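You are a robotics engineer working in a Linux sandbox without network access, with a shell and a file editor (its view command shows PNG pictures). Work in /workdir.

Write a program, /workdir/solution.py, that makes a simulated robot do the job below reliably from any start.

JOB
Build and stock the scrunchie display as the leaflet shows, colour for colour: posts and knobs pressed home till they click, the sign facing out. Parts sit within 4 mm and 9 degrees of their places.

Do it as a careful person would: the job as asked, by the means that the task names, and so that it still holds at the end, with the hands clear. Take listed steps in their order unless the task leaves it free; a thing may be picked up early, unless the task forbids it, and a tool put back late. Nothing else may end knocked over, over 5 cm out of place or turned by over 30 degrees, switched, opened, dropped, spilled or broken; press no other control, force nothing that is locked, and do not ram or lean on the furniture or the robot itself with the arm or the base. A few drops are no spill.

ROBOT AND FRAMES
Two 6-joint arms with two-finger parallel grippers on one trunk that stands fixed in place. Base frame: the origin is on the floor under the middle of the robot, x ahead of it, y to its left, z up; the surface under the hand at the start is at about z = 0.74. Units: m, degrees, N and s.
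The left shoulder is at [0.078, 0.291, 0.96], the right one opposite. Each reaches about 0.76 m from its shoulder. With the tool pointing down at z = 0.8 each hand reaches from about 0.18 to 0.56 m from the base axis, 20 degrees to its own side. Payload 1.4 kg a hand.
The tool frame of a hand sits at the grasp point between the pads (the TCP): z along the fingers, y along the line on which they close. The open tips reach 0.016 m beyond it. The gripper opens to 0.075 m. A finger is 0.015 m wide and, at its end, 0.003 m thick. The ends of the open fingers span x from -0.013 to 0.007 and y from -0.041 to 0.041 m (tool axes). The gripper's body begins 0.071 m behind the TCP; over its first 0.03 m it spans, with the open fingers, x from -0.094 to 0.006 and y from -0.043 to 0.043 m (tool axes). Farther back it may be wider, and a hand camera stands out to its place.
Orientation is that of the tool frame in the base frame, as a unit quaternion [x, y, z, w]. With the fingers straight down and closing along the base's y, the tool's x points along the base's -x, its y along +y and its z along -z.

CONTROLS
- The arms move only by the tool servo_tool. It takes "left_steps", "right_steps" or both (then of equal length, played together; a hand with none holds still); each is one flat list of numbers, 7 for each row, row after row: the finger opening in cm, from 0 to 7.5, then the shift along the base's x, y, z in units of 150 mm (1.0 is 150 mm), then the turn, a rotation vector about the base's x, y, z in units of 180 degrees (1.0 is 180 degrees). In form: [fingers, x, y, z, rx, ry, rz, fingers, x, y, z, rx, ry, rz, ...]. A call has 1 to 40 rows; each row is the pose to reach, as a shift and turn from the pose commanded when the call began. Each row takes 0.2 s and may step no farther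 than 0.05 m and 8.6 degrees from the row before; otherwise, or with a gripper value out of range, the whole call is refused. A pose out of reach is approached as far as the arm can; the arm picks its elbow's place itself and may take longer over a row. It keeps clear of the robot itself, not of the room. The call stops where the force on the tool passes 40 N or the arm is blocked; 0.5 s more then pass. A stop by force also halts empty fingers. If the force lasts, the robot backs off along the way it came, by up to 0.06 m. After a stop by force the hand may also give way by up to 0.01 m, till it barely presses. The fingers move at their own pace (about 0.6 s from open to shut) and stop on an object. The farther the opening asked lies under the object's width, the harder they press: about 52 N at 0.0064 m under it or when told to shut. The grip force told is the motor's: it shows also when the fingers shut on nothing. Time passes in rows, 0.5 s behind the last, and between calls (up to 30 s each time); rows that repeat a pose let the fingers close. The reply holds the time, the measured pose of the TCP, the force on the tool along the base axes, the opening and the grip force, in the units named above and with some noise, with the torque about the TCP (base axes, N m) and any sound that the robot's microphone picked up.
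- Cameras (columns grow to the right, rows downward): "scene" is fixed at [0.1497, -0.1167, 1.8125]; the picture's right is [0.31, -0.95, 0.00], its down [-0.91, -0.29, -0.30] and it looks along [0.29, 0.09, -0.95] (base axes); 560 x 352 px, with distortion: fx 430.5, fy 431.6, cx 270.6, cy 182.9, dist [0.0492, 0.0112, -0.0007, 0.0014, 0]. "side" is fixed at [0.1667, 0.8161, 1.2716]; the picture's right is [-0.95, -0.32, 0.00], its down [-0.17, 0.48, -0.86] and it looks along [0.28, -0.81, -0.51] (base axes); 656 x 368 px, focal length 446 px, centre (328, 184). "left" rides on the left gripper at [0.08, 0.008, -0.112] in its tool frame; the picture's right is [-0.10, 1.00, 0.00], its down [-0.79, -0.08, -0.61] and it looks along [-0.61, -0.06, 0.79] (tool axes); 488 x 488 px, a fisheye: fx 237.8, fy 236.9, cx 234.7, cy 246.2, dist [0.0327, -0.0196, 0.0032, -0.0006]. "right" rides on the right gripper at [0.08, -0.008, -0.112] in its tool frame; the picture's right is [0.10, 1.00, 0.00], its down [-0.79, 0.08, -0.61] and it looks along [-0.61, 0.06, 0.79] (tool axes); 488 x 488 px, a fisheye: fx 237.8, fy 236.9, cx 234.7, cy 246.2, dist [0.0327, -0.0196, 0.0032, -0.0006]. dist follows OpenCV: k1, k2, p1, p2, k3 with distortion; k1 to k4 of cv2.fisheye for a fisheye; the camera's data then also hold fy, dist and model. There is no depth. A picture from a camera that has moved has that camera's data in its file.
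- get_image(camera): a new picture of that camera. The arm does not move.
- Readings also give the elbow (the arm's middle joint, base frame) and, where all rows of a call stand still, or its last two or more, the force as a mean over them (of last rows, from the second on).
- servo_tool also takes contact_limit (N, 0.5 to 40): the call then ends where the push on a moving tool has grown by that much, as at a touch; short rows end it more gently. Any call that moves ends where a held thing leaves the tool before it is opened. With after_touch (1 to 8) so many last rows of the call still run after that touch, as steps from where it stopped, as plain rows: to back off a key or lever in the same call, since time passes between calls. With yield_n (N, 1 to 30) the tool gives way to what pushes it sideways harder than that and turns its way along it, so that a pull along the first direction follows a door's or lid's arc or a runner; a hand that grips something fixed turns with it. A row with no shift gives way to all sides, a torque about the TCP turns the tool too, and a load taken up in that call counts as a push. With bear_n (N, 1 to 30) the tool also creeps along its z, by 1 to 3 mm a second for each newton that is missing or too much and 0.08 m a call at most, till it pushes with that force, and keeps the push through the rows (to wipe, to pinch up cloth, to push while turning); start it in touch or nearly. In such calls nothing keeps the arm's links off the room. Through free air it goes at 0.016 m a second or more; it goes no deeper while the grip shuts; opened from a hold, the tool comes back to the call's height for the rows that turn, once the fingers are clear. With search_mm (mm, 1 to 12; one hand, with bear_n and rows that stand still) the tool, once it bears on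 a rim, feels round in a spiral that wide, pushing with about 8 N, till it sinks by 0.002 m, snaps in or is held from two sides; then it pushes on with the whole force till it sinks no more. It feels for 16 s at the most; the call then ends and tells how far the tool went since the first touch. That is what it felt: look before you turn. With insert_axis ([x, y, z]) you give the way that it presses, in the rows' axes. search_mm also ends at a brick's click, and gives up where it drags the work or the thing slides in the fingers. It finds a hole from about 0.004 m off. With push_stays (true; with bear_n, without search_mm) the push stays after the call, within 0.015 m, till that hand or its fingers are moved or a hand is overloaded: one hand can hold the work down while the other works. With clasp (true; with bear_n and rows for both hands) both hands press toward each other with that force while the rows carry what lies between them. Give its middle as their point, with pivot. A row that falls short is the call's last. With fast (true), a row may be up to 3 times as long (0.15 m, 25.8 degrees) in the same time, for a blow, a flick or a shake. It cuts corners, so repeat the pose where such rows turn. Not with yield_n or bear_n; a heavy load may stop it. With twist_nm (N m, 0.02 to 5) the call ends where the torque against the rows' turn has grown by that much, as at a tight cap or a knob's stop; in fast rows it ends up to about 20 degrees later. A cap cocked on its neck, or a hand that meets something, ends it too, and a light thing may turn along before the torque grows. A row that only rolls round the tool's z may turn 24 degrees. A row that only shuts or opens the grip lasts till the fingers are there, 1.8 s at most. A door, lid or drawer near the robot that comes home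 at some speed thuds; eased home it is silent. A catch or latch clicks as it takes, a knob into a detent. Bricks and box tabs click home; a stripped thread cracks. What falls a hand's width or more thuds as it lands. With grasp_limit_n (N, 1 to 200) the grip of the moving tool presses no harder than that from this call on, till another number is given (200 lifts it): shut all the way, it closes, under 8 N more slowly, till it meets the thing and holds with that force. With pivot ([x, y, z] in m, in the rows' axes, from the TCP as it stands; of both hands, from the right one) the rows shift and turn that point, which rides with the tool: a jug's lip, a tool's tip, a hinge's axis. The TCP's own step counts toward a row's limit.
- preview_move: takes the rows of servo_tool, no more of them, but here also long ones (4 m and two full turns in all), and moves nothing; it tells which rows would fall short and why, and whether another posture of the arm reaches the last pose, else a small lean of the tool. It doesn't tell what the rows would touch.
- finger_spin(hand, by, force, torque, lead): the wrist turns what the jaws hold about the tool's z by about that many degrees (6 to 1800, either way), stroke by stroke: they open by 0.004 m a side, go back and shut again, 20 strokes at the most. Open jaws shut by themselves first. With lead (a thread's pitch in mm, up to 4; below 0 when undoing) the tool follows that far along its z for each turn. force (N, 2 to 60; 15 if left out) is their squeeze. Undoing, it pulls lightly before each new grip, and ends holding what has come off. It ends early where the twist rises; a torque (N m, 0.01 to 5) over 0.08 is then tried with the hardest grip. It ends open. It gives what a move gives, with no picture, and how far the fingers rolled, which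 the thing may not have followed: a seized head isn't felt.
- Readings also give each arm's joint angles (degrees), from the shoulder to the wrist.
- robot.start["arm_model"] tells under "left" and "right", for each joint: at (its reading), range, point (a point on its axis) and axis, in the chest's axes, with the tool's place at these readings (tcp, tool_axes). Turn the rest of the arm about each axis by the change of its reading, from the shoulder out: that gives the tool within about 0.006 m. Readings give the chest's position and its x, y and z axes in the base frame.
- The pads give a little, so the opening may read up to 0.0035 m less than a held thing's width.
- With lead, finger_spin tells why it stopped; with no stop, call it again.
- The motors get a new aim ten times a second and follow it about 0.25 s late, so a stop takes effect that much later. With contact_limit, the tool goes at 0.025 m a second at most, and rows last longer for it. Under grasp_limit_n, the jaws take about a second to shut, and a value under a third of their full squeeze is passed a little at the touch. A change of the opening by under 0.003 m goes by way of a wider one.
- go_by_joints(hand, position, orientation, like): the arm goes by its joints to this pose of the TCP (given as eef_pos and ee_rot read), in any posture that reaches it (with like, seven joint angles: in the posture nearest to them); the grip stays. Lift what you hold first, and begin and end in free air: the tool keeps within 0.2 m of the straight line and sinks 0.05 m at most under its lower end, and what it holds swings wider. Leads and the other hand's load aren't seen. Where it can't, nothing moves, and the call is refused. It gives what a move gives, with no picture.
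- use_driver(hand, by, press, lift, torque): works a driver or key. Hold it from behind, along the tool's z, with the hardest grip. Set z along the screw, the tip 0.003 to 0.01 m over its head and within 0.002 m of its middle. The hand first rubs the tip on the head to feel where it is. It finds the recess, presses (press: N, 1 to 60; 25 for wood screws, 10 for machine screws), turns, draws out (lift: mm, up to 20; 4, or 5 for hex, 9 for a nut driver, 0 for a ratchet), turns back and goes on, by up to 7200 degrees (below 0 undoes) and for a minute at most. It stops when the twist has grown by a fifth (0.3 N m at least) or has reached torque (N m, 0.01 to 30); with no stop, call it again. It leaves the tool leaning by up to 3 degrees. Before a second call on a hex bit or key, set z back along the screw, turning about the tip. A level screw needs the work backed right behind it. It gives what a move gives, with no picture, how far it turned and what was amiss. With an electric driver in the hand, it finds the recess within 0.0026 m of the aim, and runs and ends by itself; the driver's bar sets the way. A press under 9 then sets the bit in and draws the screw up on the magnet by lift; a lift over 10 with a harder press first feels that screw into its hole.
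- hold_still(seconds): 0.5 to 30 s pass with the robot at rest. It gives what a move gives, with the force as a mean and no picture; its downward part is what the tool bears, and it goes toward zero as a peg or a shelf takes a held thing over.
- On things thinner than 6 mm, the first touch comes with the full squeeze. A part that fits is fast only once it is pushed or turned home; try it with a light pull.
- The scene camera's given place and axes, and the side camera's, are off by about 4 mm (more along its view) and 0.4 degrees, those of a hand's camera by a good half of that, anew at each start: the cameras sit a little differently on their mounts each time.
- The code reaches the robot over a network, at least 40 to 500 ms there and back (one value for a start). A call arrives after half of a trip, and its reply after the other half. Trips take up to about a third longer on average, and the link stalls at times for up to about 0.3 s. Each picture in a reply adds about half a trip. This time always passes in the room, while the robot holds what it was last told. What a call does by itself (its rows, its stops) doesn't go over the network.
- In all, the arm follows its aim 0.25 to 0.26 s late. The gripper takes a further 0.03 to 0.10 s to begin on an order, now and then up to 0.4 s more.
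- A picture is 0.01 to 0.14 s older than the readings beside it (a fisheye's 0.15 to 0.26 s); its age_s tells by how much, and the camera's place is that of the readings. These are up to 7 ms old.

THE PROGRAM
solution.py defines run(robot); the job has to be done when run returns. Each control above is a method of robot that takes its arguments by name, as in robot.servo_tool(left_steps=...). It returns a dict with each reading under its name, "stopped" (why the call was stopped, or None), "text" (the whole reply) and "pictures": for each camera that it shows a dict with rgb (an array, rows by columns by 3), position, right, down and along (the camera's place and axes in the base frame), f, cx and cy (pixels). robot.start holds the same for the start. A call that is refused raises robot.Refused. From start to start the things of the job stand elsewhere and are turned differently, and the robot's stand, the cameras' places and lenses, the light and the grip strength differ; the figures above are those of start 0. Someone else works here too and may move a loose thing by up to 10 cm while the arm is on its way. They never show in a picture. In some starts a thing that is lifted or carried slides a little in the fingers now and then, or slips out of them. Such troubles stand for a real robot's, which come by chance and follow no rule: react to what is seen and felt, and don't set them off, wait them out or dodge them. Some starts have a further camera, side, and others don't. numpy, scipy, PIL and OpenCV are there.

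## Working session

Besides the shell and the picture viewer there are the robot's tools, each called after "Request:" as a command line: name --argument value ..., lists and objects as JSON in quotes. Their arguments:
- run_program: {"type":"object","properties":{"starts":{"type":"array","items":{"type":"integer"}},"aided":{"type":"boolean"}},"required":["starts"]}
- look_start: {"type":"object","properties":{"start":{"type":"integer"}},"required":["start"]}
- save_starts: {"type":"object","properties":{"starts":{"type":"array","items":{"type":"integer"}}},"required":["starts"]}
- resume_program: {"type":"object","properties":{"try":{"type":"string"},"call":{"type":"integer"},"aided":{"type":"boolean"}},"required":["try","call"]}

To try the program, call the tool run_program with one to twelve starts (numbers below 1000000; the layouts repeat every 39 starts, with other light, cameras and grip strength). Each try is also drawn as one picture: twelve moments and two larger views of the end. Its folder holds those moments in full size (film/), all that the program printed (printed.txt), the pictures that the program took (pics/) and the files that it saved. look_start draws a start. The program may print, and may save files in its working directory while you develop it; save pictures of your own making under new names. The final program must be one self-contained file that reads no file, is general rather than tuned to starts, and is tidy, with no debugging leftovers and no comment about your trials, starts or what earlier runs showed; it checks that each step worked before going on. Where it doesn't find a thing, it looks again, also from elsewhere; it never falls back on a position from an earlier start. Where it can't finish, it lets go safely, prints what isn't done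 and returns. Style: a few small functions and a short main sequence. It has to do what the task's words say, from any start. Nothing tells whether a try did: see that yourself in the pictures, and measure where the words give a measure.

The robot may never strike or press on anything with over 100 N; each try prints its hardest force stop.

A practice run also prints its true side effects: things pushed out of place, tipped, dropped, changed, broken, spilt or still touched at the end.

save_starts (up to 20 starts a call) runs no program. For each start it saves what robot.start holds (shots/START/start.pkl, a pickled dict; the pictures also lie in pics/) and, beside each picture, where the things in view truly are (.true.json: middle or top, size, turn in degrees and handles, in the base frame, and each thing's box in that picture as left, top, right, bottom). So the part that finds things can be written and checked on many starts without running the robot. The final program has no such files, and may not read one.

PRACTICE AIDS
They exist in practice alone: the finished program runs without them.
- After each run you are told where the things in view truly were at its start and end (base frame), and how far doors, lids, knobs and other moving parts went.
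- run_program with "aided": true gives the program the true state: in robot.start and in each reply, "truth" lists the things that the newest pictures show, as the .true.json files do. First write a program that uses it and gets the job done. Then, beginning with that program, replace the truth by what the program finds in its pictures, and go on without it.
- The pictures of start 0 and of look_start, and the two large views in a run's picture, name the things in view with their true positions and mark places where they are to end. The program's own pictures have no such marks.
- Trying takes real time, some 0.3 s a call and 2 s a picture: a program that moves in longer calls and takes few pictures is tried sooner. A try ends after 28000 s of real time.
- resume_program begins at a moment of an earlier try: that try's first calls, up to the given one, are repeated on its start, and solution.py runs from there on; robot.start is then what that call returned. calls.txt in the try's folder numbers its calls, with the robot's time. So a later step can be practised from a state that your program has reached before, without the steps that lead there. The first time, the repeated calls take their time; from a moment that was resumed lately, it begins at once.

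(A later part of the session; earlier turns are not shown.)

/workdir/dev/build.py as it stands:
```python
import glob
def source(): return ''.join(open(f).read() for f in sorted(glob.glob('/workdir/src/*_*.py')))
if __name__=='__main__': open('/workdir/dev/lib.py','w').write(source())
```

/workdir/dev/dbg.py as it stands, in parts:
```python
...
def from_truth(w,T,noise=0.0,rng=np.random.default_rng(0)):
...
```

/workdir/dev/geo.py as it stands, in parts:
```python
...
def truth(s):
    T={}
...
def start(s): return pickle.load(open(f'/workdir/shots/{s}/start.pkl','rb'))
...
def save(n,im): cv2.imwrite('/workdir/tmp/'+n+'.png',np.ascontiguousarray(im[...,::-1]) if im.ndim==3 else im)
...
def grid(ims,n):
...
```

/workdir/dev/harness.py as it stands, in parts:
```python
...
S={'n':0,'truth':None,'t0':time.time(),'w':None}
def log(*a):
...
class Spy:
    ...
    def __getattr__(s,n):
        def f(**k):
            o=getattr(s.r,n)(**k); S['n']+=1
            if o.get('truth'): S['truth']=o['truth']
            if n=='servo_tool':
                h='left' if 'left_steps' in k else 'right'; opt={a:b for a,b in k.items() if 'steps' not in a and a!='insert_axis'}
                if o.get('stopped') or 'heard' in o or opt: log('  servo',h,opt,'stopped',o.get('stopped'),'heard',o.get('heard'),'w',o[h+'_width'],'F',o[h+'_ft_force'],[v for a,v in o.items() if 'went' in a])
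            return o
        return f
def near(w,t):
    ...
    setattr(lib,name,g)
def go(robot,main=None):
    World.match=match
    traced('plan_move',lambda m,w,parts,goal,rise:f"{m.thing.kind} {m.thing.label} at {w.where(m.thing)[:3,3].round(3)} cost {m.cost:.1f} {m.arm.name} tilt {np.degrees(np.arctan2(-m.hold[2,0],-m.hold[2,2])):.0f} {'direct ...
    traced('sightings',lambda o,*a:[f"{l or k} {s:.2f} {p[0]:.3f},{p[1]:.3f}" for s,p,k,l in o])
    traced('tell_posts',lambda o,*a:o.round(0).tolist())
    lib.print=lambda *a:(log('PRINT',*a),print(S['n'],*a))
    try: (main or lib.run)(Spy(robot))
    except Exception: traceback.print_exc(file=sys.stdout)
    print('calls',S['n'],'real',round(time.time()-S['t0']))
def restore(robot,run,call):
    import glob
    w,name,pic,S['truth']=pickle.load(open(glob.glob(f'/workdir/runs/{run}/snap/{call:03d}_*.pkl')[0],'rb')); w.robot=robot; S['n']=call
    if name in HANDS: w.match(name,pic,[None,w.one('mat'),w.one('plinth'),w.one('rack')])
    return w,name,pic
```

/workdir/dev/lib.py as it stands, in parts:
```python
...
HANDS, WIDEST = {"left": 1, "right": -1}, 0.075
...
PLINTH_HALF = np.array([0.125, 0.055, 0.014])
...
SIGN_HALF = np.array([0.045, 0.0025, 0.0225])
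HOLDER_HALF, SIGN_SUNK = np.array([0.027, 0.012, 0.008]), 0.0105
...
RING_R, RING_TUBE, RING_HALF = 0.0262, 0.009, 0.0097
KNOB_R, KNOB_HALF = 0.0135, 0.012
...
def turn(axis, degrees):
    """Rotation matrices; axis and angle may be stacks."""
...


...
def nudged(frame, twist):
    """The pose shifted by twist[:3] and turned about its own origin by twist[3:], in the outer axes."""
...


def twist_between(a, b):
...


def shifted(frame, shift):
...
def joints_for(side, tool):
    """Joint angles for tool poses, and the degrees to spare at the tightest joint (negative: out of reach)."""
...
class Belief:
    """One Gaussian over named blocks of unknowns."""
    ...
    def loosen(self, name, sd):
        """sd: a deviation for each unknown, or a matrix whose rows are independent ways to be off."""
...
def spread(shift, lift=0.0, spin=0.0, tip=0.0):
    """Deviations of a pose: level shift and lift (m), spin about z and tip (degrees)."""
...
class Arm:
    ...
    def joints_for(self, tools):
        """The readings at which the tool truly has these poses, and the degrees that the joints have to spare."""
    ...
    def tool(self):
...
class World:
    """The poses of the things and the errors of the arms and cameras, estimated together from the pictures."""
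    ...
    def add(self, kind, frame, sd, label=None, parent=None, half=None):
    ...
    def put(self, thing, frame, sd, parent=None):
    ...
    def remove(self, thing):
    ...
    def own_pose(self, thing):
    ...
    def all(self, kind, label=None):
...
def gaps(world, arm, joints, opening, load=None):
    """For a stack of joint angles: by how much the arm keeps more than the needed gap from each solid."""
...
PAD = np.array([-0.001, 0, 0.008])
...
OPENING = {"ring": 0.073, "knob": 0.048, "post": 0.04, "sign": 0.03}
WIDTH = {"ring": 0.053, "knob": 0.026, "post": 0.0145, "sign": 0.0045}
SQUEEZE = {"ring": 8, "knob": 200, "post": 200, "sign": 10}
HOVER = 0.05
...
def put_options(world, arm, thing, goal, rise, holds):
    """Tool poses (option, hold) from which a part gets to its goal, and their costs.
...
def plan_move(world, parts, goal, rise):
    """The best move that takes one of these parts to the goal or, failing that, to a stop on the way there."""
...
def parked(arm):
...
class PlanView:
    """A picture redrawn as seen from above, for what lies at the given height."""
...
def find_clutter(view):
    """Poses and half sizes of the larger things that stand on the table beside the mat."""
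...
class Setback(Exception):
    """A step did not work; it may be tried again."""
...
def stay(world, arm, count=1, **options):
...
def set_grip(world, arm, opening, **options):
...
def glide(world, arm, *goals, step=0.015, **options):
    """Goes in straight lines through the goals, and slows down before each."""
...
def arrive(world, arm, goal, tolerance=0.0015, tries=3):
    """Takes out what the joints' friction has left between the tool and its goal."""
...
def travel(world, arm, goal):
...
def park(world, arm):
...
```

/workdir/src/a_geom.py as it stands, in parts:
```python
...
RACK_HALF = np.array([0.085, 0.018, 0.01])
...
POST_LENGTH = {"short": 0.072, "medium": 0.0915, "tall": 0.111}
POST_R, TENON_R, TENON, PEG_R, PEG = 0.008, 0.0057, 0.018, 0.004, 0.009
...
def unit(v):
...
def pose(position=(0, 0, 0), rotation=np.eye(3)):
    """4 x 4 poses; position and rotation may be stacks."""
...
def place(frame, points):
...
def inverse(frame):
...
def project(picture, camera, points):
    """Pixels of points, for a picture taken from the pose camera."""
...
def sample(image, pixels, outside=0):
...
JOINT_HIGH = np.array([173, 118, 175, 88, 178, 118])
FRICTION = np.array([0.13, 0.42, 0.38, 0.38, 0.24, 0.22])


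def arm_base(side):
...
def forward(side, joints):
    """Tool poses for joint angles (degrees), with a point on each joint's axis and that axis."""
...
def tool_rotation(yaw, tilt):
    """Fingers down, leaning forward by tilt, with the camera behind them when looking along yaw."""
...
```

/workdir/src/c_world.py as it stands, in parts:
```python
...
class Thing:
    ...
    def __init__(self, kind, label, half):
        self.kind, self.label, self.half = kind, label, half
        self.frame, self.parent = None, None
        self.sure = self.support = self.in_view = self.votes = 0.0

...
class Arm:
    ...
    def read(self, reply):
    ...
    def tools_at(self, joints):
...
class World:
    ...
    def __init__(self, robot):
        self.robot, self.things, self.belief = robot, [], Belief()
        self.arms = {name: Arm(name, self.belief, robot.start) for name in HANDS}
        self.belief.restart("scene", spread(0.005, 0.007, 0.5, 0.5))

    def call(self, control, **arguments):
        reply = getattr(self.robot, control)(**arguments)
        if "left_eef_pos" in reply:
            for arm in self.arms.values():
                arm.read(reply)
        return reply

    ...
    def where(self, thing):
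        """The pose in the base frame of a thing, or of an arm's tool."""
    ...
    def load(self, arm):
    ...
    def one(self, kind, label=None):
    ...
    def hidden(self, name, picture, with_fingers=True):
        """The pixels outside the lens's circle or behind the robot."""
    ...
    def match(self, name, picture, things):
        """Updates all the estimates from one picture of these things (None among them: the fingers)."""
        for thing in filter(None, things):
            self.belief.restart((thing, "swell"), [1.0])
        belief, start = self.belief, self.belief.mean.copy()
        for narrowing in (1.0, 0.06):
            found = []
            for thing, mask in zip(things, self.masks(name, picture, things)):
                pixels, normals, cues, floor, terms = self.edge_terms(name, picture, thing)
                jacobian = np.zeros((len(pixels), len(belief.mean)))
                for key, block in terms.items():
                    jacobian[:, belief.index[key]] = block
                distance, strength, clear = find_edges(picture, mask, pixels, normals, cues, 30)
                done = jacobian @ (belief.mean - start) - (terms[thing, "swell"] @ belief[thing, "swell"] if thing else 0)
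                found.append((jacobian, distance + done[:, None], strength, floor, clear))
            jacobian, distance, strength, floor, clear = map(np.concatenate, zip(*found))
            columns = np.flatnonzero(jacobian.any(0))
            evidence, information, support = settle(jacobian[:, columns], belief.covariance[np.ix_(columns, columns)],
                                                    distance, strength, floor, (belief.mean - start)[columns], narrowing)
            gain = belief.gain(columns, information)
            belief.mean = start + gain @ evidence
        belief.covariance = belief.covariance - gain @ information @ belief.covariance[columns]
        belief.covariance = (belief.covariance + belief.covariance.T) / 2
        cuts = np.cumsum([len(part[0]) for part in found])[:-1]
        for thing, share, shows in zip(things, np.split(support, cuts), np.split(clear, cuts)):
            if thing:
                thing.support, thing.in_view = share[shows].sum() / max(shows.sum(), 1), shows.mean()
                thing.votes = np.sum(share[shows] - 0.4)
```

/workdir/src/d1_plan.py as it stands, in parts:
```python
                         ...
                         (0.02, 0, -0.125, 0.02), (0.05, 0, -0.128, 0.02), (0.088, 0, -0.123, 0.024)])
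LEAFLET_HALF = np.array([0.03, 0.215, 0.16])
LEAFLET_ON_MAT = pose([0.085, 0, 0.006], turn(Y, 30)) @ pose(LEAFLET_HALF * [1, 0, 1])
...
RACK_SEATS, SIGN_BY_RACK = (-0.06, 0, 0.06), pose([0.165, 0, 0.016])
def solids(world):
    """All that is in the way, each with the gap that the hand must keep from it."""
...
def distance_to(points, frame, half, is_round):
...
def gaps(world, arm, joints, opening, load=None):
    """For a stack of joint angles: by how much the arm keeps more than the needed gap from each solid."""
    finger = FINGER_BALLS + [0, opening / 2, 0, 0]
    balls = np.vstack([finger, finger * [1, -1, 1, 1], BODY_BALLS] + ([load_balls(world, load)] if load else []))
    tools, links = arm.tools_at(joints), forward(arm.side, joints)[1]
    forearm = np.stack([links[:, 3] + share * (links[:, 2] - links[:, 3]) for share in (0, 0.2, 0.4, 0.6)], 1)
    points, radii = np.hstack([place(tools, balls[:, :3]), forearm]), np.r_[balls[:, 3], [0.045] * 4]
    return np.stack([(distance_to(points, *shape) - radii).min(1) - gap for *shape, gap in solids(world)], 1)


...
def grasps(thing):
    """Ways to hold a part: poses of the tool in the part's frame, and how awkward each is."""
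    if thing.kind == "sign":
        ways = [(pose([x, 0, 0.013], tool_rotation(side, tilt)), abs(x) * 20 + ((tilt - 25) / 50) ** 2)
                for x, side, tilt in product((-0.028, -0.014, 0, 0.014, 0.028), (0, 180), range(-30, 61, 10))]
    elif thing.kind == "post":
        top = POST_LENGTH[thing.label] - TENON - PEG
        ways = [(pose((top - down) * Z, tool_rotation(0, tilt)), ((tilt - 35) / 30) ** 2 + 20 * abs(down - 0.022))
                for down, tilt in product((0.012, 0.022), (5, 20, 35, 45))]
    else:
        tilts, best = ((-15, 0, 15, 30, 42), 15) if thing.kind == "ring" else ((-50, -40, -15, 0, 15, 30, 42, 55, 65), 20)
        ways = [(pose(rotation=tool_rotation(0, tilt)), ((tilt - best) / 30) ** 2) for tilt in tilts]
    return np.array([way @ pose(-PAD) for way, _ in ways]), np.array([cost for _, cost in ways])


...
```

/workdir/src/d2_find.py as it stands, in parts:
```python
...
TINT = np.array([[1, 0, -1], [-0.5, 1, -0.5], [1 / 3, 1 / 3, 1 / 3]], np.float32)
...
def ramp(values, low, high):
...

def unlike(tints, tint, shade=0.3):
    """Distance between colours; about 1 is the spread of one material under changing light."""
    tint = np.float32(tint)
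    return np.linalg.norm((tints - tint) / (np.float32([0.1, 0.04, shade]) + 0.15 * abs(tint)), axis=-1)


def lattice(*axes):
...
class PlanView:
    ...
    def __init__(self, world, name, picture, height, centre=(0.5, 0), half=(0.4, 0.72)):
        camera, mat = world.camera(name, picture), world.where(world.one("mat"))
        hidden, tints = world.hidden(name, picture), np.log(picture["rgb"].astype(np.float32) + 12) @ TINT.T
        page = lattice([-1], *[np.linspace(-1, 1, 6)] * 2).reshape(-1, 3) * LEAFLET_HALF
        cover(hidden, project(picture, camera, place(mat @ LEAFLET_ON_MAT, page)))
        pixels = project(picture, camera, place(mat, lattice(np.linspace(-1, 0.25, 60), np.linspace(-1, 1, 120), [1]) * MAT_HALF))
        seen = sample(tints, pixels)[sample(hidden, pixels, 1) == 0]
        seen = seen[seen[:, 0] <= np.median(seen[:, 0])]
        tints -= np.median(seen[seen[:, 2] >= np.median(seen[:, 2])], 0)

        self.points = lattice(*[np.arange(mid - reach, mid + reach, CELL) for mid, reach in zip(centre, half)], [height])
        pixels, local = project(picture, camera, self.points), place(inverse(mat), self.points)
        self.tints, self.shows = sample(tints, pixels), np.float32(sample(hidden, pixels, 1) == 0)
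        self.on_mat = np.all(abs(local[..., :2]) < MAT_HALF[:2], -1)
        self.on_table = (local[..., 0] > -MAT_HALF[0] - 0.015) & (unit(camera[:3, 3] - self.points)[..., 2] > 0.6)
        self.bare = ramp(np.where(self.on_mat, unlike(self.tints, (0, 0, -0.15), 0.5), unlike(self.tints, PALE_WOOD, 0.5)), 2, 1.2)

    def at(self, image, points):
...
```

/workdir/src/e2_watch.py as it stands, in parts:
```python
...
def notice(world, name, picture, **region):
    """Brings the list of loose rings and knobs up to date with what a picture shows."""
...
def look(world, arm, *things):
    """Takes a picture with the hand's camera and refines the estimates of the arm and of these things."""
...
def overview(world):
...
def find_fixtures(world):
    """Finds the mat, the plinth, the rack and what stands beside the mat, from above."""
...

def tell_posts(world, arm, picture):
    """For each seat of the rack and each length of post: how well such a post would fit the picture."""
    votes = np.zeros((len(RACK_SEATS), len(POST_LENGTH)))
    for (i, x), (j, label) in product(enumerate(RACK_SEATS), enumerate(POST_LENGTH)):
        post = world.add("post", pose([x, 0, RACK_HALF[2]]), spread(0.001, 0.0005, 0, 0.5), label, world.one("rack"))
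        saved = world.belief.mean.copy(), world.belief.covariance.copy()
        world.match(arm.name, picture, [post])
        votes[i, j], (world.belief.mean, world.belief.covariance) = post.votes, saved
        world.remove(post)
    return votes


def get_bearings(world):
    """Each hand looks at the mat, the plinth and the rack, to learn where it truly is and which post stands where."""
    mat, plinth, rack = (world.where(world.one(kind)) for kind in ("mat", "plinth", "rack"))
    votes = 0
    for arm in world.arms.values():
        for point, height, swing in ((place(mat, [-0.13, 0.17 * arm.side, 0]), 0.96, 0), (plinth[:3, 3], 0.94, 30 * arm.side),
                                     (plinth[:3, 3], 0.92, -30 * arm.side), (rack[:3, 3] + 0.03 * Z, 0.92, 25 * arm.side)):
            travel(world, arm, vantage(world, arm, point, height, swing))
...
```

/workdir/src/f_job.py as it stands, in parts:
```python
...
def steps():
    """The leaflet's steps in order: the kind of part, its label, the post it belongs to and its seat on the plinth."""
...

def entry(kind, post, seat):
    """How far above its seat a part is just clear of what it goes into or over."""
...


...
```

```bash
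cd /workdir; python - <<'E'
import re
def sub(f,a,b):
    s=open('src/'+f).read(); assert s.count(a)==1,(f,a,s.count(a)); open('src/'+f,'w').write(s.replace(a,b))
sub('a_geom.py','''FRICTION = np.array([0.13, 0.42, 0.38, 0.38, 0.24, 0.22])
''','''FRICTION = np.array([0.13, 0.42, 0.38, 0.38, 0.24, 0.22])
STAND_CENTRE, STAND_HALF = np.array([0.044, 0, 0.827]), np.array([0.12, 0.435, 0.03])
''')
sub('d1_plan.py','''LEAFLET_HALF = ''','''LINE_OF_SIGHT = np.linspace([0.08, 0, -0.112], [0.04, 0, 0.04], 12)
LEAFLET_HALF = ''')
sub('d1_plan.py','''    tools, links = arm.tools_at(joints), forward(arm.side, joints)[1]
''','''    tools, (read, links, _) = arm.tools_at(joints), forward(arm.side, joints)
''')
sub('d1_plan.py','''    return np.stack([(distance_to(points, *shape) - radii).min(1) - gap for *shape, gap in solids(world)], 1)
''','''    room = [(distance_to(points, *shape) - radii).min(1) - gap for *shape, gap in solids(world)]
    near_stand = np.hstack([place(tools, balls[:, :3]), place(read, balls[:, :3]), place(tools, LINE_OF_SIGHT)])
    radii = np.r_[balls[:, 3], balls[:, 3], [0.004] * len(LINE_OF_SIGHT)]
    return np.stack(room + [(distance_to(near_stand, pose(STAND_CENTRE), STAND_HALF, False) - radii).min(1) - 0.004], 1)
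''')
sub('d1_plan.py','''        top = POST_LENGTH[thing.label] - TENON - PEG
        ways = [(pose((top - down) * Z, tool_rotation(0, tilt)), ((tilt - 35) / 30) ** 2 + 20 * abs(down - 0.022))
                for down, tilt in product((0.012, 0.022), (5, 20, 35, 45))]
''','''        ways = [(pose(height * Z, tool_rotation(0, tilt)) @ pose([0.004, 0, 0.008]), ((tilt - 35) / 30) ** 2 + 30 * height)
                for height, tilt in product((0.03, 0.04, 0.055, 0.07), (5, 20, 35, 45))
                if height < POST_LENGTH[thing.label] - TENON - PEG]
''')
sub('d2_find.py','''        self.tints, self.shows = sample(tints, pixels), np.float32(sample(hidden, pixels, 1) == 0)
''','''        self.tints, self.shows = sample(tints, pixels), np.float32(sample(hidden, pixels, 1) == 0)
        front, _, top = STAND_CENTRE + STAND_HALF
        share = (top - height) / (camera[2, 3] - height)
        self.shows[self.points[..., 0] + share * (camera[0, 3] - self.points[..., 0]) < (front if share < 1 else 0)] = 0
''')
sub('c_world.py','''        self.sure = self.support = self.in_view = self.votes = 0.0''','''        self.sure = self.support = self.in_view = 0.0''')
sub('c_world.py','''
                thing.votes = np.sum(share[shows] - 0.4)''','')
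sub('c_world.py','''        self.robot, self.things, self.belief = robot, [], Belief()
''','''        self.robot, self.things, self.belief, self.clicked = robot, [], Belief(), False
''')
sub('c_world.py','''        if "left_eef_pos" in reply:
''','''        self.clicked |= "snap" in str(reply.get("heard"))
        if "left_eef_pos" in reply:
''')
s=open('src/e2_watch.py').read()
a=s.index('def tell_posts'); b=s.index('def get_bearings')
s=s[:a]+'''def tell_posts(world, arm, picture):
    """For each seat of the rack and each length of post: how far up the seat's post has the colour of its foot."""
    rack, camera, heights = world.where(world.one("rack")), arm.camera(), np.arange(0.005, 0.09, 0.001)
    across = unit(np.cross(Z, place(inverse(rack), camera[:3, 3])))
    shafts = lattice(RACK_SEATS, [0], heights + RACK_HALF[2])[:, :, None] + np.outer([-0.0055, 0, 0.0055], across)
    tints = sample(tints_of(picture), project(picture, camera, place(rack, shafts)).reshape(3, -1, 2)).reshape(shafts.shape)
    foot = np.median(tints[:, heights < 0.04], 1, keepdims=True)
    wood = ramp(np.linalg.norm((tints - foot) / [0.1, 0.04, 0.3], axis=-1), 2, 1).mean(-1) - 0.5
    return np.stack([wood[:, heights < length - TENON - PEG].sum(1) for length in POST_LENGTH.values()], 1)


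'''+s[b:]
open('src/e2_watch.py','w').write(s)
sub('d2_find.py','''def unlike(''','''def tints_of(picture):
    return np.log(picture["rgb"].astype(np.float32) + 12) @ TINT.T


def unlike(''')
sub('d2_find.py','''world.hidden(name, picture), np.log(picture["rgb"].astype(np.float32) + 12) @ TINT.T''','''world.hidden(name, picture), tints_of(picture)''')
E
cd dev; python build.py; cat > t41.py <<'E'
from dbg import *
np.set_printoptions(precision=1,suppress=True)
ims=[]
for run,c in (('011_start6',16),('011_start6',30),('011_start22',None),):
    for f in sorted(glob.glob(f'/workdir/runs/{run}/snap/*.pkl'))[:10]:
        n=int(f.split('/')[-1][:3])
        if c and n!=c or not c and n not in (15,16,17,29,30,31): continue
        w,name,pic,T=pickle.load(open(f,'rb')); w.match(name,pic,[None,w.one('mat'),w.one('plinth'),w.one('rack')])
        print(run,n,tell_posts(w,w.arms[name],pic).round(0).tolist()); ims.append(pic['rgb'][:360])
geo.save('a',geo.grid(ims,4))
E
export OMP_NUM_THREADS=1 OPENBLAS_NUM_THREADS=1; python t41.py
```

```text
011_start6 16 [[20.0, 25.0, 16.0], [13.0, 3.0, -7.0], [20.0, 29.0, 33.0]]
011_start6 30 [[20.0, 25.0, 18.0], [12.0, 3.0, -7.0], [20.0, 30.0, 27.0]]
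011_start22 16 [[20.0, 24.0, 17.0], [18.0, 11.0, 2.0], [20.0, 29.0, 34.0]]
011_start22 30 [[20.0, 27.0, 20.0], [16.0, 9.0, -1.0], [20.0, 30.0, 37.0]]
```

View /workdir/tmp/a.png

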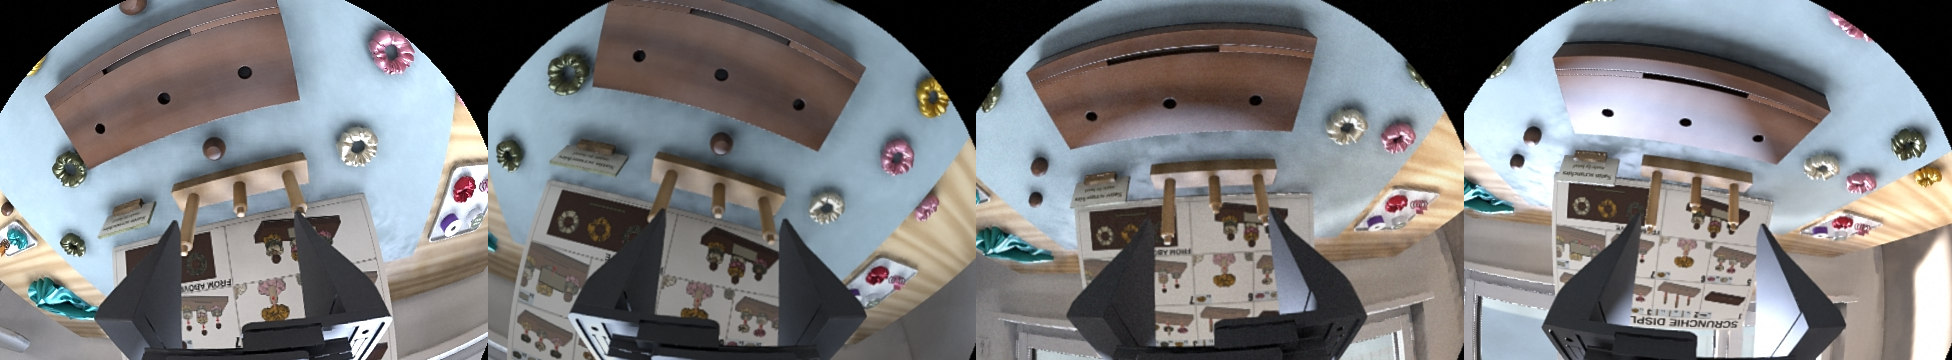

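```bash
cd /workdir; cat > dev/ed.py <<'E'
def sub(f,a,b):
    p='/workdir/src/'+f; s=open(p).read(); assert s.count(a)==1,(f,a[:60],s.count(a)); open(p,'w').write(s.replace(a,b))
def between(f,a,b,new):
    p='/workdir/src/'+f; s=open(p).read(); i=s.index(a); j=s.index(b,i+1) if b else len(s); open(p,'w').write(s[:i]+new+s[j:])
E
cd dev; python - <<'E'
from ed import *
sub('e2_watch.py','''    tints = sample(tints_of(picture), project(picture, camera, place(rack, shafts)).reshape(3, -1, 2)).reshape(shafts.shape)
''','''    pixels = project(picture, camera, place(rack, shafts)).reshape(len(RACK_SEATS), -1, 2)
    tints = sample(tints_of(picture), pixels).reshape(shafts.shape)
    shows = sample(world.hidden(arm.name, picture), pixels, 1).reshape(shafts.shape[:-1]) == 0
''')
sub('e2_watch.py','''    wood = ramp(np.linalg.norm((tints - foot) / [0.1, 0.04, 0.3], axis=-1), 2, 1).mean(-1) - 0.5
''','''    wood = np.mean((ramp(np.linalg.norm((tints - foot) / [0.1, 0.04, 0.3], axis=-1), 2, 1) - 0.5) * shows, -1)
''')
sub('e2_watch.py','(rack[:3, 3] + 0.03 * Z, 0.92, 25 * arm.side)','(rack[:3, 3] + 0.07 * Z, 0.93, 25 * arm.side)')
between('f_job.py','def entry(',None,'''NOSE = {"post": TENON, "ring": RING_HALF, "knob": KNOB_HALF, "sign": SIGN_HALF[2]}
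SEEN = 0.55


def entry(kind, post, seat):
    """How far above its seat a part is just clear of what it goes into or over."""
    if kind == "ring":
        return PLINTH_HALF[2] + POST_LENGTH[post] - TENON + RING_HALF - seat[2, 3]
    return {"post": TENON, "knob": PEG, "sign": SIGN_SUNK}[kind]


def other_arm(world, arm):
    return next(other for other in world.arms.values() if other is not arm)


def check_grip(world, arm):
    part = world.load(arm)
    if abs(arm.opening - WIDTH[part.kind]) > 0.003 + 0.07 * WIDTH[part.kind]:
        world.remove(part)
        raise Setback(f"the {part.kind} is not in the hand as it should be")


def look_at_load(world, arm, *guides):
    """Makes sure that the part is still held, and sees how it lies in the fingers now."""
    part = world.load(arm)
    check_grip(world, arm)
    world.belief.loosen(part, np.r_[0.0005, 0, 0.0005, np.radians([0.2, 0.7, 0.2])])
    picture = look(world, arm, part, *guides)
    if part.support < SEEN + 0.05:
        world.belief.loosen(part, np.r_[0.005, 0, 0.005, np.radians([1, 8, 1])])
        world.match(arm.name, picture, [part])


def take(world, move):
    """Looks closely at a part, grips it and lifts it."""
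    part, arm = move.thing, move.arm
    planned = world.where(part)

    def aim(height):
        return shifted(world.where(part) @ move.turn @ move.hold, height * Z)

    park(world, other_arm(world, arm))
    arm.grip = WIDEST
    travel(world, arm, aim(HOVER))
    picture = look(world, arm)
    if not part.parent:
        notice(world, arm.name, picture, centre=planned[:2, 3], half=(0.16, 0.16))
        if part not in world.things or np.linalg.norm(world.where(part)[:3, 3] - planned[:3, 3]) > 0.02:
            raise Setback(f"the {part.kind} is not where it was")
        world.belief.loosen(part, spread(0.003))
    world.match(arm.name, picture, [part])
    glide(world, arm, aim(0.022))
    look(world, arm, part)
    if part.support < SEEN - 0.1:
        raise Setback(f"the {part.kind} is not where it was")
    arm.grip = OPENING[part.kind]
    glide(world, arm, aim(0.018), aim(0), step=0.008)
    arrive(world, arm, aim(0))
    set_grip(world, arm, 0, grasp_limit_n=SQUEEZE[part.kind])
    frame = inverse(arm.tool()) @ world.where(part) @ move.turn
    frame[1, 3] = 0
    world.put(part, frame, np.r_[0.0015, 0.0007, 0.0015, np.radians([1, 3, 1])], arm)
    check_grip(world, arm)
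    glide(world, arm, shifted(arm.tool(), 0.035 * Z), step=0.007)
    if part.kind == "sign":
        set_grip(world, arm, 0, grasp_limit_n=30)
    look_at_load(world, arm)


def bring(world, arm, goal, rise, *guides):
    """Carries the held part to just over rise above its goal (a function).
    Returns a function that gives the tool's pose for each height of the part, and the height at which to let go."""
    part = world.load(arm)
    tools, costs = put_options(world, arm, part, goal(), rise + 0.02, inverse(world.own_pose(part))[None])
    if not np.isfinite(costs.min()):
        raise Setback(f"the hand cannot get the {part.kind} to its place")
    spin = inverse(goal()) @ tools[costs.argmin(), 0] @ world.own_pose(part)

    def aim(height):
        return shifted(goal() @ pose(rotation=spin[:3, :3]) @ inverse(world.own_pose(part)), height * Z)

    travel(world, arm, aim(rise + 0.022))
    look_at_load(world, arm, *guides)
    glide(world, arm, aim(rise + 0.008), step=0.008)
    look_at_load(world, arm, *guides)
    return aim, spin[2, 3]


def press_home(world, arm, sunk):
    """Bears down on the held part; sunk is a function that tells whether it has reached its seat."""
    kind = world.load(arm).kind
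    for force in (6,) if kind == "sign" else (15, 22, 30):
        if not world.clicked:
            stay(world, arm, 8, bear_n=force, insert_axis=[0, 0, -1])
    return sunk() if kind == "sign" else world.clicked


def push_in(world, arm, aim, rise, *guides):
    """Sets the part's nose on its opening; where it rests on the rim, sees by how much it missed and tries again."""
    part, down, world.clicked = world.load(arm), aim(rise - 0.006), False

    def nose(tool):
        return tool @ world.own_pose(part) @ pose(-NOSE[part.kind] * Z)

    def height():
        return nose(arm.tool())[2, 3] - nose(aim(0))[2, 3]

    for hop in range(8):
        joints = arm.joints_for(down)[0]
        glide(world, arm, shifted(down, 0.01 * Z), down, step=0.003)
        if height() < rise - 0.003 and press_home(world, arm, lambda: height() < 0.003):
            return
        look_at_load(world, arm, *guides)
        miss, ray = twist_between(nose(aim(rise)), nose(arm.tool())), nose(arm.tool())[:3, 3] - arm.camera()[:3, 3]
        if miss[2] < -0.003:
            glide(world, arm, shifted(arm.tool(), (0.003 - miss[2]) * Z), step=0.003)
        else:
            miss[:3] -= ray * miss[2] / ray[2]
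        miss[:3] += 0.0002 * hop * turn(Z, 137 * hop) @ X
        down = nudged(nose(arm.tools_at(joints)), -miss * [1, 1, 0, 0.5, 0.5, 1]) @ inverse(nose(pose()))
    raise Setback(f"the {part.kind} does not go in")


def let_go(world, arm, frame, parent, rise):
    """Opens the fingers, draws the hand back and sees that the part has stayed in its place."""
    part = world.load(arm)
    set_grip(world, arm, min(WIDEST, arm.opening + 0.012))
    world.put(part, inverse(world.where(parent)) @ frame, spread(0.001, 0.002, 1, 1), parent)
    glide(world, arm, shifted(arm.tool(), rise * Z))
    look(world, arm, part)
    if part.support < SEEN or np.linalg.norm(world.where(part)[:3, 3] - frame[:3, 3]) > 0.005:
        raise Setback(f"the {part.kind} has not stayed in its place")


def set_down(world, arm, spot):
    aim, _ = bring(world, arm, lambda: spot, 0.005)
    glide(world, arm, aim(0), step=0.006)
    let_go(world, arm, spot, None, 0.04)


def fetch(world, kind, label, goal, rise):
    """Gets a part into a hand that can bring it to its goal, by way of a stop on the mat where that is needed."""
    for _ in range(3):
        parts = [part for part in world.all(kind, label) if not part.fitted]
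        if not parts:
            raise Setback(f"no such {kind} is to be seen")
        move = plan_move(world, parts, goal, rise + 0.02)
        if not np.isfinite(move.cost):
            break
        take(world, move)
        if move.goal is goal:
            return move.arm
        set_down(world, move.arm, move.goal)
    raise Setback(f"the {kind} is out of reach")


def fit(world, kind, label, post, seat):
    """One step of the leaflet."""
    plinth, rise = world.one("plinth"), entry(kind, post, seat)
    guides = [world.one("post", post)] if kind in ("ring", "knob") else []

    def goal():
        frame = world.where(plinth) @ seat
        for guide in guides:
            frame[:2, 3] = place(world.where(guide), (POST_LENGTH[post] - TENON - PEG) * Z)[:2]
        return frame

    arm = next((arm for arm in world.arms.values() if world.load(arm)), None) or fetch(world, kind, label, goal(), rise)
    aim, release = bring(world, arm, goal, rise, *guides)
    if kind == "ring":
        glide(world, arm, aim(rise + 0.003), aim(release + 0.002), step=0.006)
        arrive(world, arm, aim(release + 0.001))
    else:
        push_in(world, arm, aim, rise, *guides)
    let_go(world, arm, goal(), plinth, max(rise + 0.012 - release, 0.04))


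def recover(world):
    """Lifts the hands clear and, unless one still holds its part, looks over the table again."""
    for arm in world.arms.values():
        if not parked(arm):
            arm.grip = arm.grip if world.load(arm) else min(WIDEST, arm.opening + 0.012)
            glide(world, arm, shifted(arm.tool(), 0.03 * Z))
    if not any(part.held for part in world.things):
        notice(world, "scene", overview(world))


def attempt(world, action, *arguments):
    for tries_left in range(4, -1, -1):
        try:
            return action(world, *arguments)
        except Setback as reason:
            print("Setback:", reason)
            if not tries_left:
                raise
        recover(world)


def run(robot):
    world = World(robot)
    find_fixtures(world)
    get_bearings(world)
    for step in steps():
        attempt(world, fit, *step)
    overview(world)
''')
E
python - <<'E'
s=open('/workdir/dev/harness.py').read()
s=s.replace("""    lib.print=lambda *a:(log('PRINT',*a),print(S['n'],*a))
""","""    def pr(*a):
        log('PRINT',*a); print(S['n'],*a); S['bad']=S.get('bad',0)+('Setback' in a[0])
        if S['bad']>=limit: raise Stop()
    lib.print=pr
""").replace("def go(robot,main=None):","class Stop(BaseException): pass\ndef go(robot,main=None,limit=2):").replace("    except Exception: traceback","    except Stop: pass\n    except Exception: traceback")
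s=s.replace("'stopped',o.get('stopped'),","'stopped',str(o.get('stopped'))[:60],")
s=s.replace("            return o\n        return f","                if 'bear_n' in k and not S.get('told'): S['told']=1; log(o['text'][:300])\n            return o\n        return f")
s+='''
def resume(robot,run,call,first,last=99,limit=2):
    """go on with the job from step number first"""
    def main(r):
        w,name,pic=restore(r,run,call)
        for step in list(lib.steps())[first:last]: lib.attempt(w,lib.fit,*step)
        lib.overview(w)
    go(robot,main,limit)
'''
s=s.replace("pickle.load(open(glob.glob(f'/workdir/runs/{run}/snap/{call:03d}_*.pkl')[0],'rb')); w.robot=robot;","pickle.load(open(glob.glob(f'/workdir/runs/{run}/snap/{call:03d}_*.pkl')[0],'rb')); w.robot=robot; w.clicked=False;")
open('/workdir/dev/harness.py','w').write(s)
E
python build.py; cat > /workdir/dev/full.py <<'E'
import sys; sys.path.insert(0,'/workdir/dev')
import harness
def run(robot): harness.go(robot)
E
cp full.py ../solution.py; export OMP_NUM_THREADS=1 OPENBLAS_NUM_THREADS=1; time python t30.py
```

```text
0:  t8
1:  t5
2: s17r-10 t6
3:  t5
4:  t5
5:  t6
6: **ring[0.19 0.05]** **ring[ 0.2  -0.16]** t8
7:  t5
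8:  t6
9: s14l50 t4
10:  t4
11:  t5
12:  t6
13:  t5
14: **sign[ 0.57 -0.09]** t5
15:  t6
16:  t8
17:  t5
18:  t6
19:  t6
20:  t5
21:  t6
22:  t4
23:  t7
24: **knob[ 0.63 -0.4 ]** t5
25:  t5
26:  t8
27:  t5
28:  t6
29: **sign[ 0.67 -0.04]** t4
30:  t5
31:  t7
32:  t7
33:  t5
34:  t4
35: s23r-20 t6
36:  t6
37:  t3
38: s13l20 t6
real	1m48.581s
user	3m32.669s
sys	0m1.055s
```

```bash
cd /workdir/dev; cat > t42.py <<'E'
from dbg import *
import sys
np.set_printoptions(precision=1,suppress=True,linewidth=200)
s=int(sys.argv[1]); kind=sys.argv[2]; xy=np.array(eval(sys.argv[3]))
class F: start=geo.start(s)
w=World(F); from_truth(w,geo.truth(s))
for fr,h in find_clutter(PlanView(w,'scene',F.start['pictures']['scene'],0.755)): w.add('clutter',fr,spread(0),half=h)
t=min(w.all(kind),key=lambda t:np.linalg.norm(w.where(t)[:2,3]-xy)); names=['table','leaf']+[x.kind for x in w.things]+['stand']
out=[]
for arm in w.arms.values():
  for tilt in (-30,-15,0,15,30,42,50,58):
    for yaw in range(-180,180,10):
        T=w.where(t)@pose(rotation=tool_rotation(yaw,tilt))@pose(-PAD)
        j,sp=arm.joints_for(np.array([shifted(T,h*Z) for h in (0,0.025,0.05)]))
        if sp.min()<0: continue
        g=gaps(w,arm,j,OPENING[kind]); m=g.min(0); k=np.argsort(m)[:3]
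        out.append((m.min(),arm.name,tilt,yaw,round(sp.min()),[(names[i],round(m[i]*1000,1).item()) for i in k],g[:,-1]*1000))
for o in sorted(out,key=lambda o:-o[0])[:6]: print(*o[1:])
E
export OMP_NUM_THREADS=1 OPENBLAS_NUM_THREADS=1; python t42.py 6 ring 0.19,0.05; python t42.py 6 ring 0.2,-0.16; python t42.py 24 knob 0.63,-0.4
```

```text
left -15 -40 30 [('stand', -8.0), ('mat', 1.4), ('ring', 7.3)] [-8. -8. -8.]
left -15 -30 31 [('stand', -8.0), ('mat', 1.4), ('ring', 7.3)] [-8. -8. -8.]
left -15 -20 33 [('stand', -8.0), ('mat', 1.4), ('ring', 7.3)] [-8. -8. -8.]
left -15 -10 36 [('stand', -8.0), ('mat', 1.4), ('ring', 7.3)] [-8. -8. -8.]
left -15 0 39 [('stand', -8.0), ('mat', 1.4), ('ring', 7.3)] [-8. -8. -8.]
left -15 10 42 [('stand', -8.0), ('mat', 1.4), ('ring', 7.3)] [-8. -8. -8.]
left -15 50 4 [('stand', -2.5), ('mat', 1.4), ('plinth', 2.6)] [-2.5 -2.5 -1.3]
right -15 -50 27 [('stand', -2.5), ('mat', 1.4), ('ring', 7.3)] [-2.5 -2.5 -1.3]
right -15 50 38 [('stand', -2.5), ('mat', 1.4), ('plinth', 2.6)] [-2.5 -2.5 -1.3]
right -30 -50 33 [('stand', -3.1), ('mat', 1.6), ('ring', 7.3)] [ 4.2  0.2 -3.1]
right -30 -60 27 [('stand', -4.2), ('mat', 1.6), ('ring', 7.3)] [-2.7 -2.7 -4.2]
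left 42 -160 18 [('plinth', -4.5), ('stand', -3.6), ('mat', 1.7)] [-3.6  4.8 11.1]
right 42 -70 7 [('mat', -0.9), ('clutter', 0.2), ('table', 4.0)] [388.5 388.4 388.4]
right 30 40 2 [('mat', -1.7), ('table', 4.7), ('knob', 7.5)] [335.6 335.6 335.9]
right 42 40 16 [('mat', -1.7), ('table', 4.0), ('knob', 7.5)] [328.3 328.3 328.3]
right 42 50 8 [('mat', -1.7), ('clutter', -0.3), ('table', 4.0)] [350.5 350.4 350.4]
right 50 40 22 [('mat', -1.7), ('table', 3.7), ('clutter', 4.8)] [327.  325.8 325.8]
right 30 0 16 [('mat', -1.8), ('clutter', -1.3), ('table', 4.7)] [298.4 298.4 298.7]
```

Request:
run_program --starts '[22,28]' --aided true

```text
start 22: the program ran to its end; ended at 642 s after 426 calls; force stops 2, the hardest at 40 N; side effects: stand knob2 is still touched; picture: runs/014_start22/film.png
truly, at the start (base frame, m): display plinth middle [0.472, 0.03, 0.766], turned -90.0 degrees; pink sample scrunchie middle [0.319, 0.124, 0.762], turned 136.0 degrees; green sample scrunchie middle [0.349, -0.06, 0.762], turned 130.0 degrees; green sample scrunchie middle [0.412, 0.3, 0.762], turned -31.0 degrees; cream sample scrunchie middle [0.453, -0.281, 0.762], turned 180.0 degrees; pink sample scrunchie middle [0.529, 0.324, 0.762], turned 98.0 degrees; gold sample scrunchie middle [0.327, -0.171, 0.762], turned -10.0 degrees; gold sample scrunchie middle [0.448, 0.438, 0.75], turned 152.0 degrees; green sample scrunchie middle [0.416, -0.177, 0.762], turned 81.0 degrees; cream sample scrunchie middle [0.526, 0.233, 0.762], turned 167.0 degrees; name sign middle [0.617, -0.095, 0.778], turned -90.0 degrees; short post middle [0.617, 0.07, 0.79], turned -90.0 degrees; post knob middle [0.493, -0.355, 0.752], turned -112.0 degrees; tall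 post middle [0.617, 0.01, 0.81], turned -90.0 degrees; post knob middle [0.631, -0.236, 0.764], turned -4.0 degrees; medium post middle [0.617, 0.13, 0.8], turned -90.0 degrees
truly, at the end (base frame, m): display plinth middle [0.472, 0.03, 0.766], turned -90.0 degrees; pink sample scrunchie middle [0.489, 0.11, 0.79], turned 166.0 degrees; green sample scrunchie middle [0.488, 0.031, 0.79], turned 153.0 degrees; green sample scrunchie middle [0.489, 0.11, 0.809], turned -34.0 degrees; cream sample scrunchie middle [0.489, -0.05, 0.829], turned -160.0 degrees; pink sample scrunchie middle [0.487, 0.031, 0.829], turned 33.0 degrees; gold sample scrunchie middle [0.489, -0.05, 0.79], turned -20.0 degrees; gold sample scrunchie middle [0.489, 0.03, 0.848], turned 82.0 degrees; green sample scrunchie middle [0.488, -0.051, 0.809], turned 63.0 degrees; cream sample scrunchie middle [0.487, 0.031, 0.809], turned -169.0 degrees; name sign middle [0.617, -0.095, 0.778], turned -90.0 degrees; short post middle [0.488, 0.11, 0.798], turned -99.0 degrees; post knob middle [0.493, -0.355, 0.752], turned -112.0 degrees; tall post middle [0.488, 0.03, 0.818], turned -101.0 degrees; post knob middle [0.631, -0.236, 0.764], turned -4.0 degrees; medium post middle [0.488, -0.05, 0.808], turned -108.0 degrees
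395 Setback: the knob does not go in
426 Setback: the knob does not go in
calls 426 real 1093

start 28: the program ran to its end; ended at 235 s after 131 calls; force stops 0; side effects: stand post tall is still touched; picture: runs/014_start28/film.png
truly, at the start (base frame, m): display plinth middle [0.422, 0.03, 0.766], turned -90.0 degrees; pink sample scrunchie middle [0.318, 0.401, 0.758], turned 11.0 degrees; green sample scrunchie middle [0.408, -0.154, 0.762], turned -140.0 degrees; green sample scrunchie middle [0.436, 0.308, 0.762], turned -10.0 degrees; cream sample scrunchie middle [0.431, -0.242, 0.762], turned 57.0 degrees; pink sample scrunchie middle [0.539, 0.232, 0.762], turned 138.0 degrees; gold sample scrunchie middle [0.323, -0.189, 0.762], turned -79.0 degrees; gold sample scrunchie middle [0.452, 0.209, 0.762], turned 83.0 degrees; green sample scrunchie middle [0.571, -0.279, 0.762], turned 26.0 degrees; cream sample scrunchie middle [0.313, 0.099, 0.762], turned -44.0 degrees; name sign middle [0.567, -0.095, 0.778], turned -90.0 degrees; short post middle [0.567, 0.07, 0.79], turned -90.0 degrees; post knob middle [0.469, -0.314, 0.764], turned -83.0 degrees; tall post middle [0.567, 0.01, 0.81], turned -90.0 degrees; post knob middle [0.363, -0.371, 0.752], turned 16.0 degrees; medium post middle [0.567, 0.13, 0.8], turned -90.0 degrees
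truly, at the end (base frame, m): display plinth middle [0.422, 0.03, 0.766], turned -90.0 degrees; pink sample scrunchie middle [0.318, 0.401, 0.758], turned 11.0 degrees; green sample scrunchie middle [0.408, -0.154, 0.762], turned -140.0 degrees; green sample scrunchie middle [0.436, 0.308, 0.762], turned -10.0 degrees; cream sample scrunchie middle [0.431, -0.242, 0.762], turned 57.0 degrees; pink sample scrunchie middle [0.539, 0.232, 0.762], turned 138.0 degrees; gold sample scrunchie middle [0.323, -0.189, 0.762], turned -79.0 degrees; gold sample scrunchie middle [0.452, 0.209, 0.762], turned 83.0 degrees; green sample scrunchie middle [0.571, -0.279, 0.762], turned 26.0 degrees; cream sample scrunchie middle [0.313, 0.099, 0.762], turned -44.0 degrees; name sign middle [0.567, -0.095, 0.778], turned -90.0 degrees; short post middle [0.438, 0.11, 0.798], turned -98.0 degrees; post knob middle [0.469, -0.314, 0.764], turned -83.0 degrees; tall post middle [0.439, 0.03, 0.836], turned -101.0 degrees; post knob middle [0.363, -0.371, 0.752], turned 16.0 degrees; medium post middle [0.567, 0.13, 0.8], turned -90.0 degrees
100 Setback: the post does not go in
131 Setback: the post does not go in
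calls 131 real 415
```

```bash
cd /workdir/runs; grep -v "mat .* pli" 014_start28/trace.txt | grep -v sightings | cut -c1-230 | sed -n '1,34p'
```

```text
 16 tell_posts [[20.0, 25.0, 18.0], [15.0, 7.0, -3.0], [20.0, 29.0, 35.0]]
 30 tell_posts [[20.0, 27.0, 19.0], [15.0, 6.0, -1.0], [20.0, 30.0, 36.0]]
 32 plan_move post short at [0.56  0.067 0.772] cost 2.6 left tilt 45 direct
 36     left  pos 0.84/1.0 [-0.1  0.  -0.1][-0.   0.1 -0. ] err [-6.7 -2.8 -0.1] tilt 0/0
 39     left  pos 0.86/1.0 [ 0.2 -0.1 -0.2][ 0.  0. -0.] err [-6.6 -3.  -0.3] tilt 0/0
 41   servo left {'grasp_limit_n': 200} stopped None heard None w 0.0141 F [-0.2, 0.9, 2.3] []
 44     left  pos 0.82/0.7 [-0.8  0.2  0.3][ 0.2  0.4 -0. ] err [-7.1 -2.4 -0.6] tilt 1/1
 47     left  pos 0.82/0.7 [-0.3 -0.1  0. ][ 0.2  0.4 -0. ] err [-7.7 -2.4 -0.3] tilt 1/0
 50     left  pos 0.81/0.7 [ 0.1 -0.  -0.1][ 0.  0. -0.] err [-8.2 -2.5  0. ] tilt 1/0
 52   servo left {'bear_n': 15} stopped None heard snap w 0.0141 F [-8.0, 4.9, 15.5] []
 52 time: 107.0
left_eef_pos: [0.434, 0.1061, 0.8193]
left_ee_rot: [0.183, 0.895, -0.055, 0.402]
left_ft_force: [-8.0, 4.9, 15.5]
left_mean force: [-5.9, 3.14, 11.92]
left_torque: [0.05, 0.49, -0.11]
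left_width: 0.0141
left_finger_force: 52.1
left_joint angles: [30.2, 20.6, 0.0, 133.2, -21.3, 98.0, 3.6]
 56     left  pos 0.83/1.0 [-0.2  0.   0.1][-0.1 -0.1  0. ] err [-7.2 -3.2  0.1] tilt 0/0
 56 plan_move post tall at [0.561 0.007 0.772] cost 1.7 left tilt 35 direct
 59     left  pos 0.83/0.9 [-0.1 -0.1 -0. ][-0.1 -0.  -0. ] err [-6.6 -2.6 -0.5] tilt 0/0
 62     left  pos 0.82/0.7 [ 0. -0. -0.][-0.1 -0.  -0. ] err [-6.6 -2.6 -0.6] tilt 0/0
 67   servo left {'grasp_limit_n': 200} stopped None heard None w 0.0143 F [1.2, -0.8, -0.8] []
 70     left  pos 0.81/0.6 [0.4 0.1 0.2][-0.  -0.5  0. ] err [-7.1 -1.9  0.2] tilt 1/0
 73     left  pos 0.67/0.6 [ 0.  -0.1  0.1][0.2 0.9 0. ] err [-7.3 -2.5  0. ] tilt 0/1
 76     left  pos 0.68/0.6 [ 0.  -0.1 -0. ][ 0.1  0.1 -0. ] err [-7.4 -2.8  0.9] tilt 0/0
 79     left  pos 0.71/0.6 [-0.3  0.1  0. ][ 0.2  0.2 -0. ] err [-7.4 -2.9  0.2] tilt 0/0
 82     left  pos 0.74/0.6 [-0.2  0.   0. ][ 0.2  0.1 -0.1] err [-7.3 -2.8  0.1] tilt 1/0
 85     left  pos 0.77/0.6 [-0.3  0.1  0.2][ 0.4  0.4 -0.1] err [-7.9 -2.7  0.2] tilt 1/1
 88     left  pos 0.79/0.6 [-0.2  0.1  0.1][ 0.3  0.3 -0.1] err [-7.1 -3.5  0.7] tilt 1/1
 91     left  pos 0.81/0.6 [-0.1  0.   0. ][ 0.2  0.3 -0. ] err [-7.9 -3.1  0.4] tilt 2/1
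 94     left  pos 0.79/0.6 [-0.  -0.   0.2][ 0.3  0.3 -0. ] err [-7.1 -3.7  1.5] tilt 2/1
 97     left  pos 0.79/0.6 [-0.2  0.1 -0.1][ 0.4  0.3 -0.1] err [-7.5 -3.9  0.4] tilt 2/1
```

```bash
cd /workdir/runs; grep -v "mat .* pli" 014_start22/trace.txt | grep -v sightings | cut -c1-200 > ../tmp/t.txt; grep -n "plan_move\|servo.*bear\|PRINT" ../tmp/t.txt | cut -c1-170 | head -24; awk '$1>=345 && $1<=396' ../tmp/t.txt
```

```text
3: 32 plan_move post short at [0.625 0.073 0.772] cost 2.6 left tilt 45 direct
12: 58   servo left {'bear_n': 15} stopped None heard snap w 0.014 F [-7.2, 2.6, 14.3] []
25: 62 plan_move post tall at [0.624 0.013 0.772] cost 1.8 left tilt 45 direct
32: 83   servo left {'bear_n': 15} stopped None heard snap w 0.0143 F [-8.8, 6.1, 13.1] []
35: 87 plan_move post medium at [0.624 0.133 0.772] cost 1.7 left tilt 35 direct
42:107   servo left {'bear_n': 15} stopped None heard snap w 0.014 F [-0.9, 1.0, 11.2] []
44:111 plan_move ring pink at [0.33  0.128 0.762] cost 5.1 left tilt 15 direct
52:137 plan_move ring green at [ 0.36  -0.056  0.762] cost 6.4 left tilt 30 direct
60:164 plan_move ring gold at [ 0.338 -0.166  0.762] cost 5.6 left tilt 30 direct
68:189 plan_move ring green at [0.424 0.304 0.762] cost 3.9 left tilt 15 direct
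76:215 plan_move ring cream at [0.538 0.238 0.762] cost 4.0 left tilt 30 direct
84:243 plan_move ring green at [ 0.426 -0.174  0.762] cost 4.6 left tilt 30 direct
92:268 plan_move ring pink at [0.54  0.33  0.762] cost 4.1 left tilt 30 direct
100:296 plan_move ring cream at [ 0.464 -0.28   0.762] cost 4.7 right tilt 15 direct
108:323 plan_move ring gold at [0.452 0.442 0.75 ] cost 4.9 left tilt 30 direct
116:352 plan_move knob None at [ 0.568 -0.17   0.764] cost 4.8 right tilt 42 direct
131:395 PRINT Setback: the knob does not go in
142:426 PRINT Setback: the knob does not go in
345     left  rin 0.81/0.8 [-0.1 -0.   0.1][-0.1 -0.2  0. ] err [ 9.   3.1 -1.4] tilt 0/1 pos 0.00/0.0 [-0. -0.  0.][-0. -0.  0.] err [10.1  3.5  0.1] tilt 0/0
352     left  rin 0.75/0.4 [-0.2  0.4 -0.9][-0.1  0.1 -0. ] err [ 9.   3.8 -1. ] tilt 0/0
352 plan_move knob None at [ 0.568 -0.17   0.764] cost 4.8 right tilt 42 direct
357     right  kno 0.85/1.0 [-1.   0.  -0.3][0. 0. 0.] 
360     right  kno 0.85/1.0 [ 0.6  0.  -0.5][0. 0. 0.] 
362   servo right {'grasp_limit_n': 200} stopped None heard None w 0.0254 F [-1.4, -0.5, 0.9] []
365     right  kno 0.87/0.2 [0.  0.1 0.3][ 0. -0. -0.] 
368     right  kno 0.87/0.2 [-0.  -0.1  0.1][ 0. -0. -0.]  pos 0.74/0.2 [-0.1  0.   0.1][-0.1 -0.2 -0. ] err [10.8  3.3  0.4] tilt 0/0
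371     right  kno 0.87/0.2 [-0.1 -0.1  0.1][ 0.  0. -0.]  pos 0.61/0.1 [-0.  0.  0.][-0.1 -0.1 -0. ] err [10.7  3.3  0.4] tilt 0/0
374     right  kno 0.87/0.2 [-0.1 -0.1  0. ][-0.  0.  0.]  pos 0.00/0.0 [-0.  0.  0.][-0. -0. -0.] err [10.7  3.3  0.4] tilt 0/0
377     right  kno 0.87/0.2 [-0.1 -0.   0. ][-0.  0.  0.]  pos 0.00/0.0 [-0.  0.  0.][-0. -0. -0.] err [10.7  3.3  0.4] tilt 0/0
380     right  kno 0.87/0.2 [-0.1 -0.   0. ][0. 0. 0.]  pos 0.00/0.0 [-0.  0.  0.][-0. -0. -0.] err [10.7  3.3  0.4] tilt 0/0
383     right  kno 0.87/0.2 [-0.1 -0.   0. ][0. 0. 0.]  pos 0.00/0.0 [-0.  0.  0.][-0. -0. -0.] err [10.7  3.3  0.4] tilt 0/0
386     right  kno 0.87/0.2 [-0.1 -0.   0. ][0. 0. 0.]  pos 0.00/0.0 [-0.  0.  0.][-0. -0. -0.] err [10.7  3.3  0.4] tilt 0/0
389     right  kno 0.87/0.2 [-0.1 -0.   0. ][0. 0. 0.]  pos 0.00/0.0 [-0.  0.  0.][-0. -0. -0.] err [10.7  3.3  0.4] tilt 0/0
392     right  kno 0.87/0.2 [-0.1 -0.   0. ][0. 0. 0.]  pos 0.00/0.0 [-0.  0.  0.][-0. -0. -0.] err [10.7  3.3  0.4] tilt 0/0
395     right  kno 0.87/0.2 [-0.1 -0.   0. ][0. 0. 0.]  pos 0.00/0.0 [-0.  0.  0.][-0. -0. -0.] err [10.7  3.3  0.4] tilt 0/0
395 PRINT Setback: the knob does not go in
```

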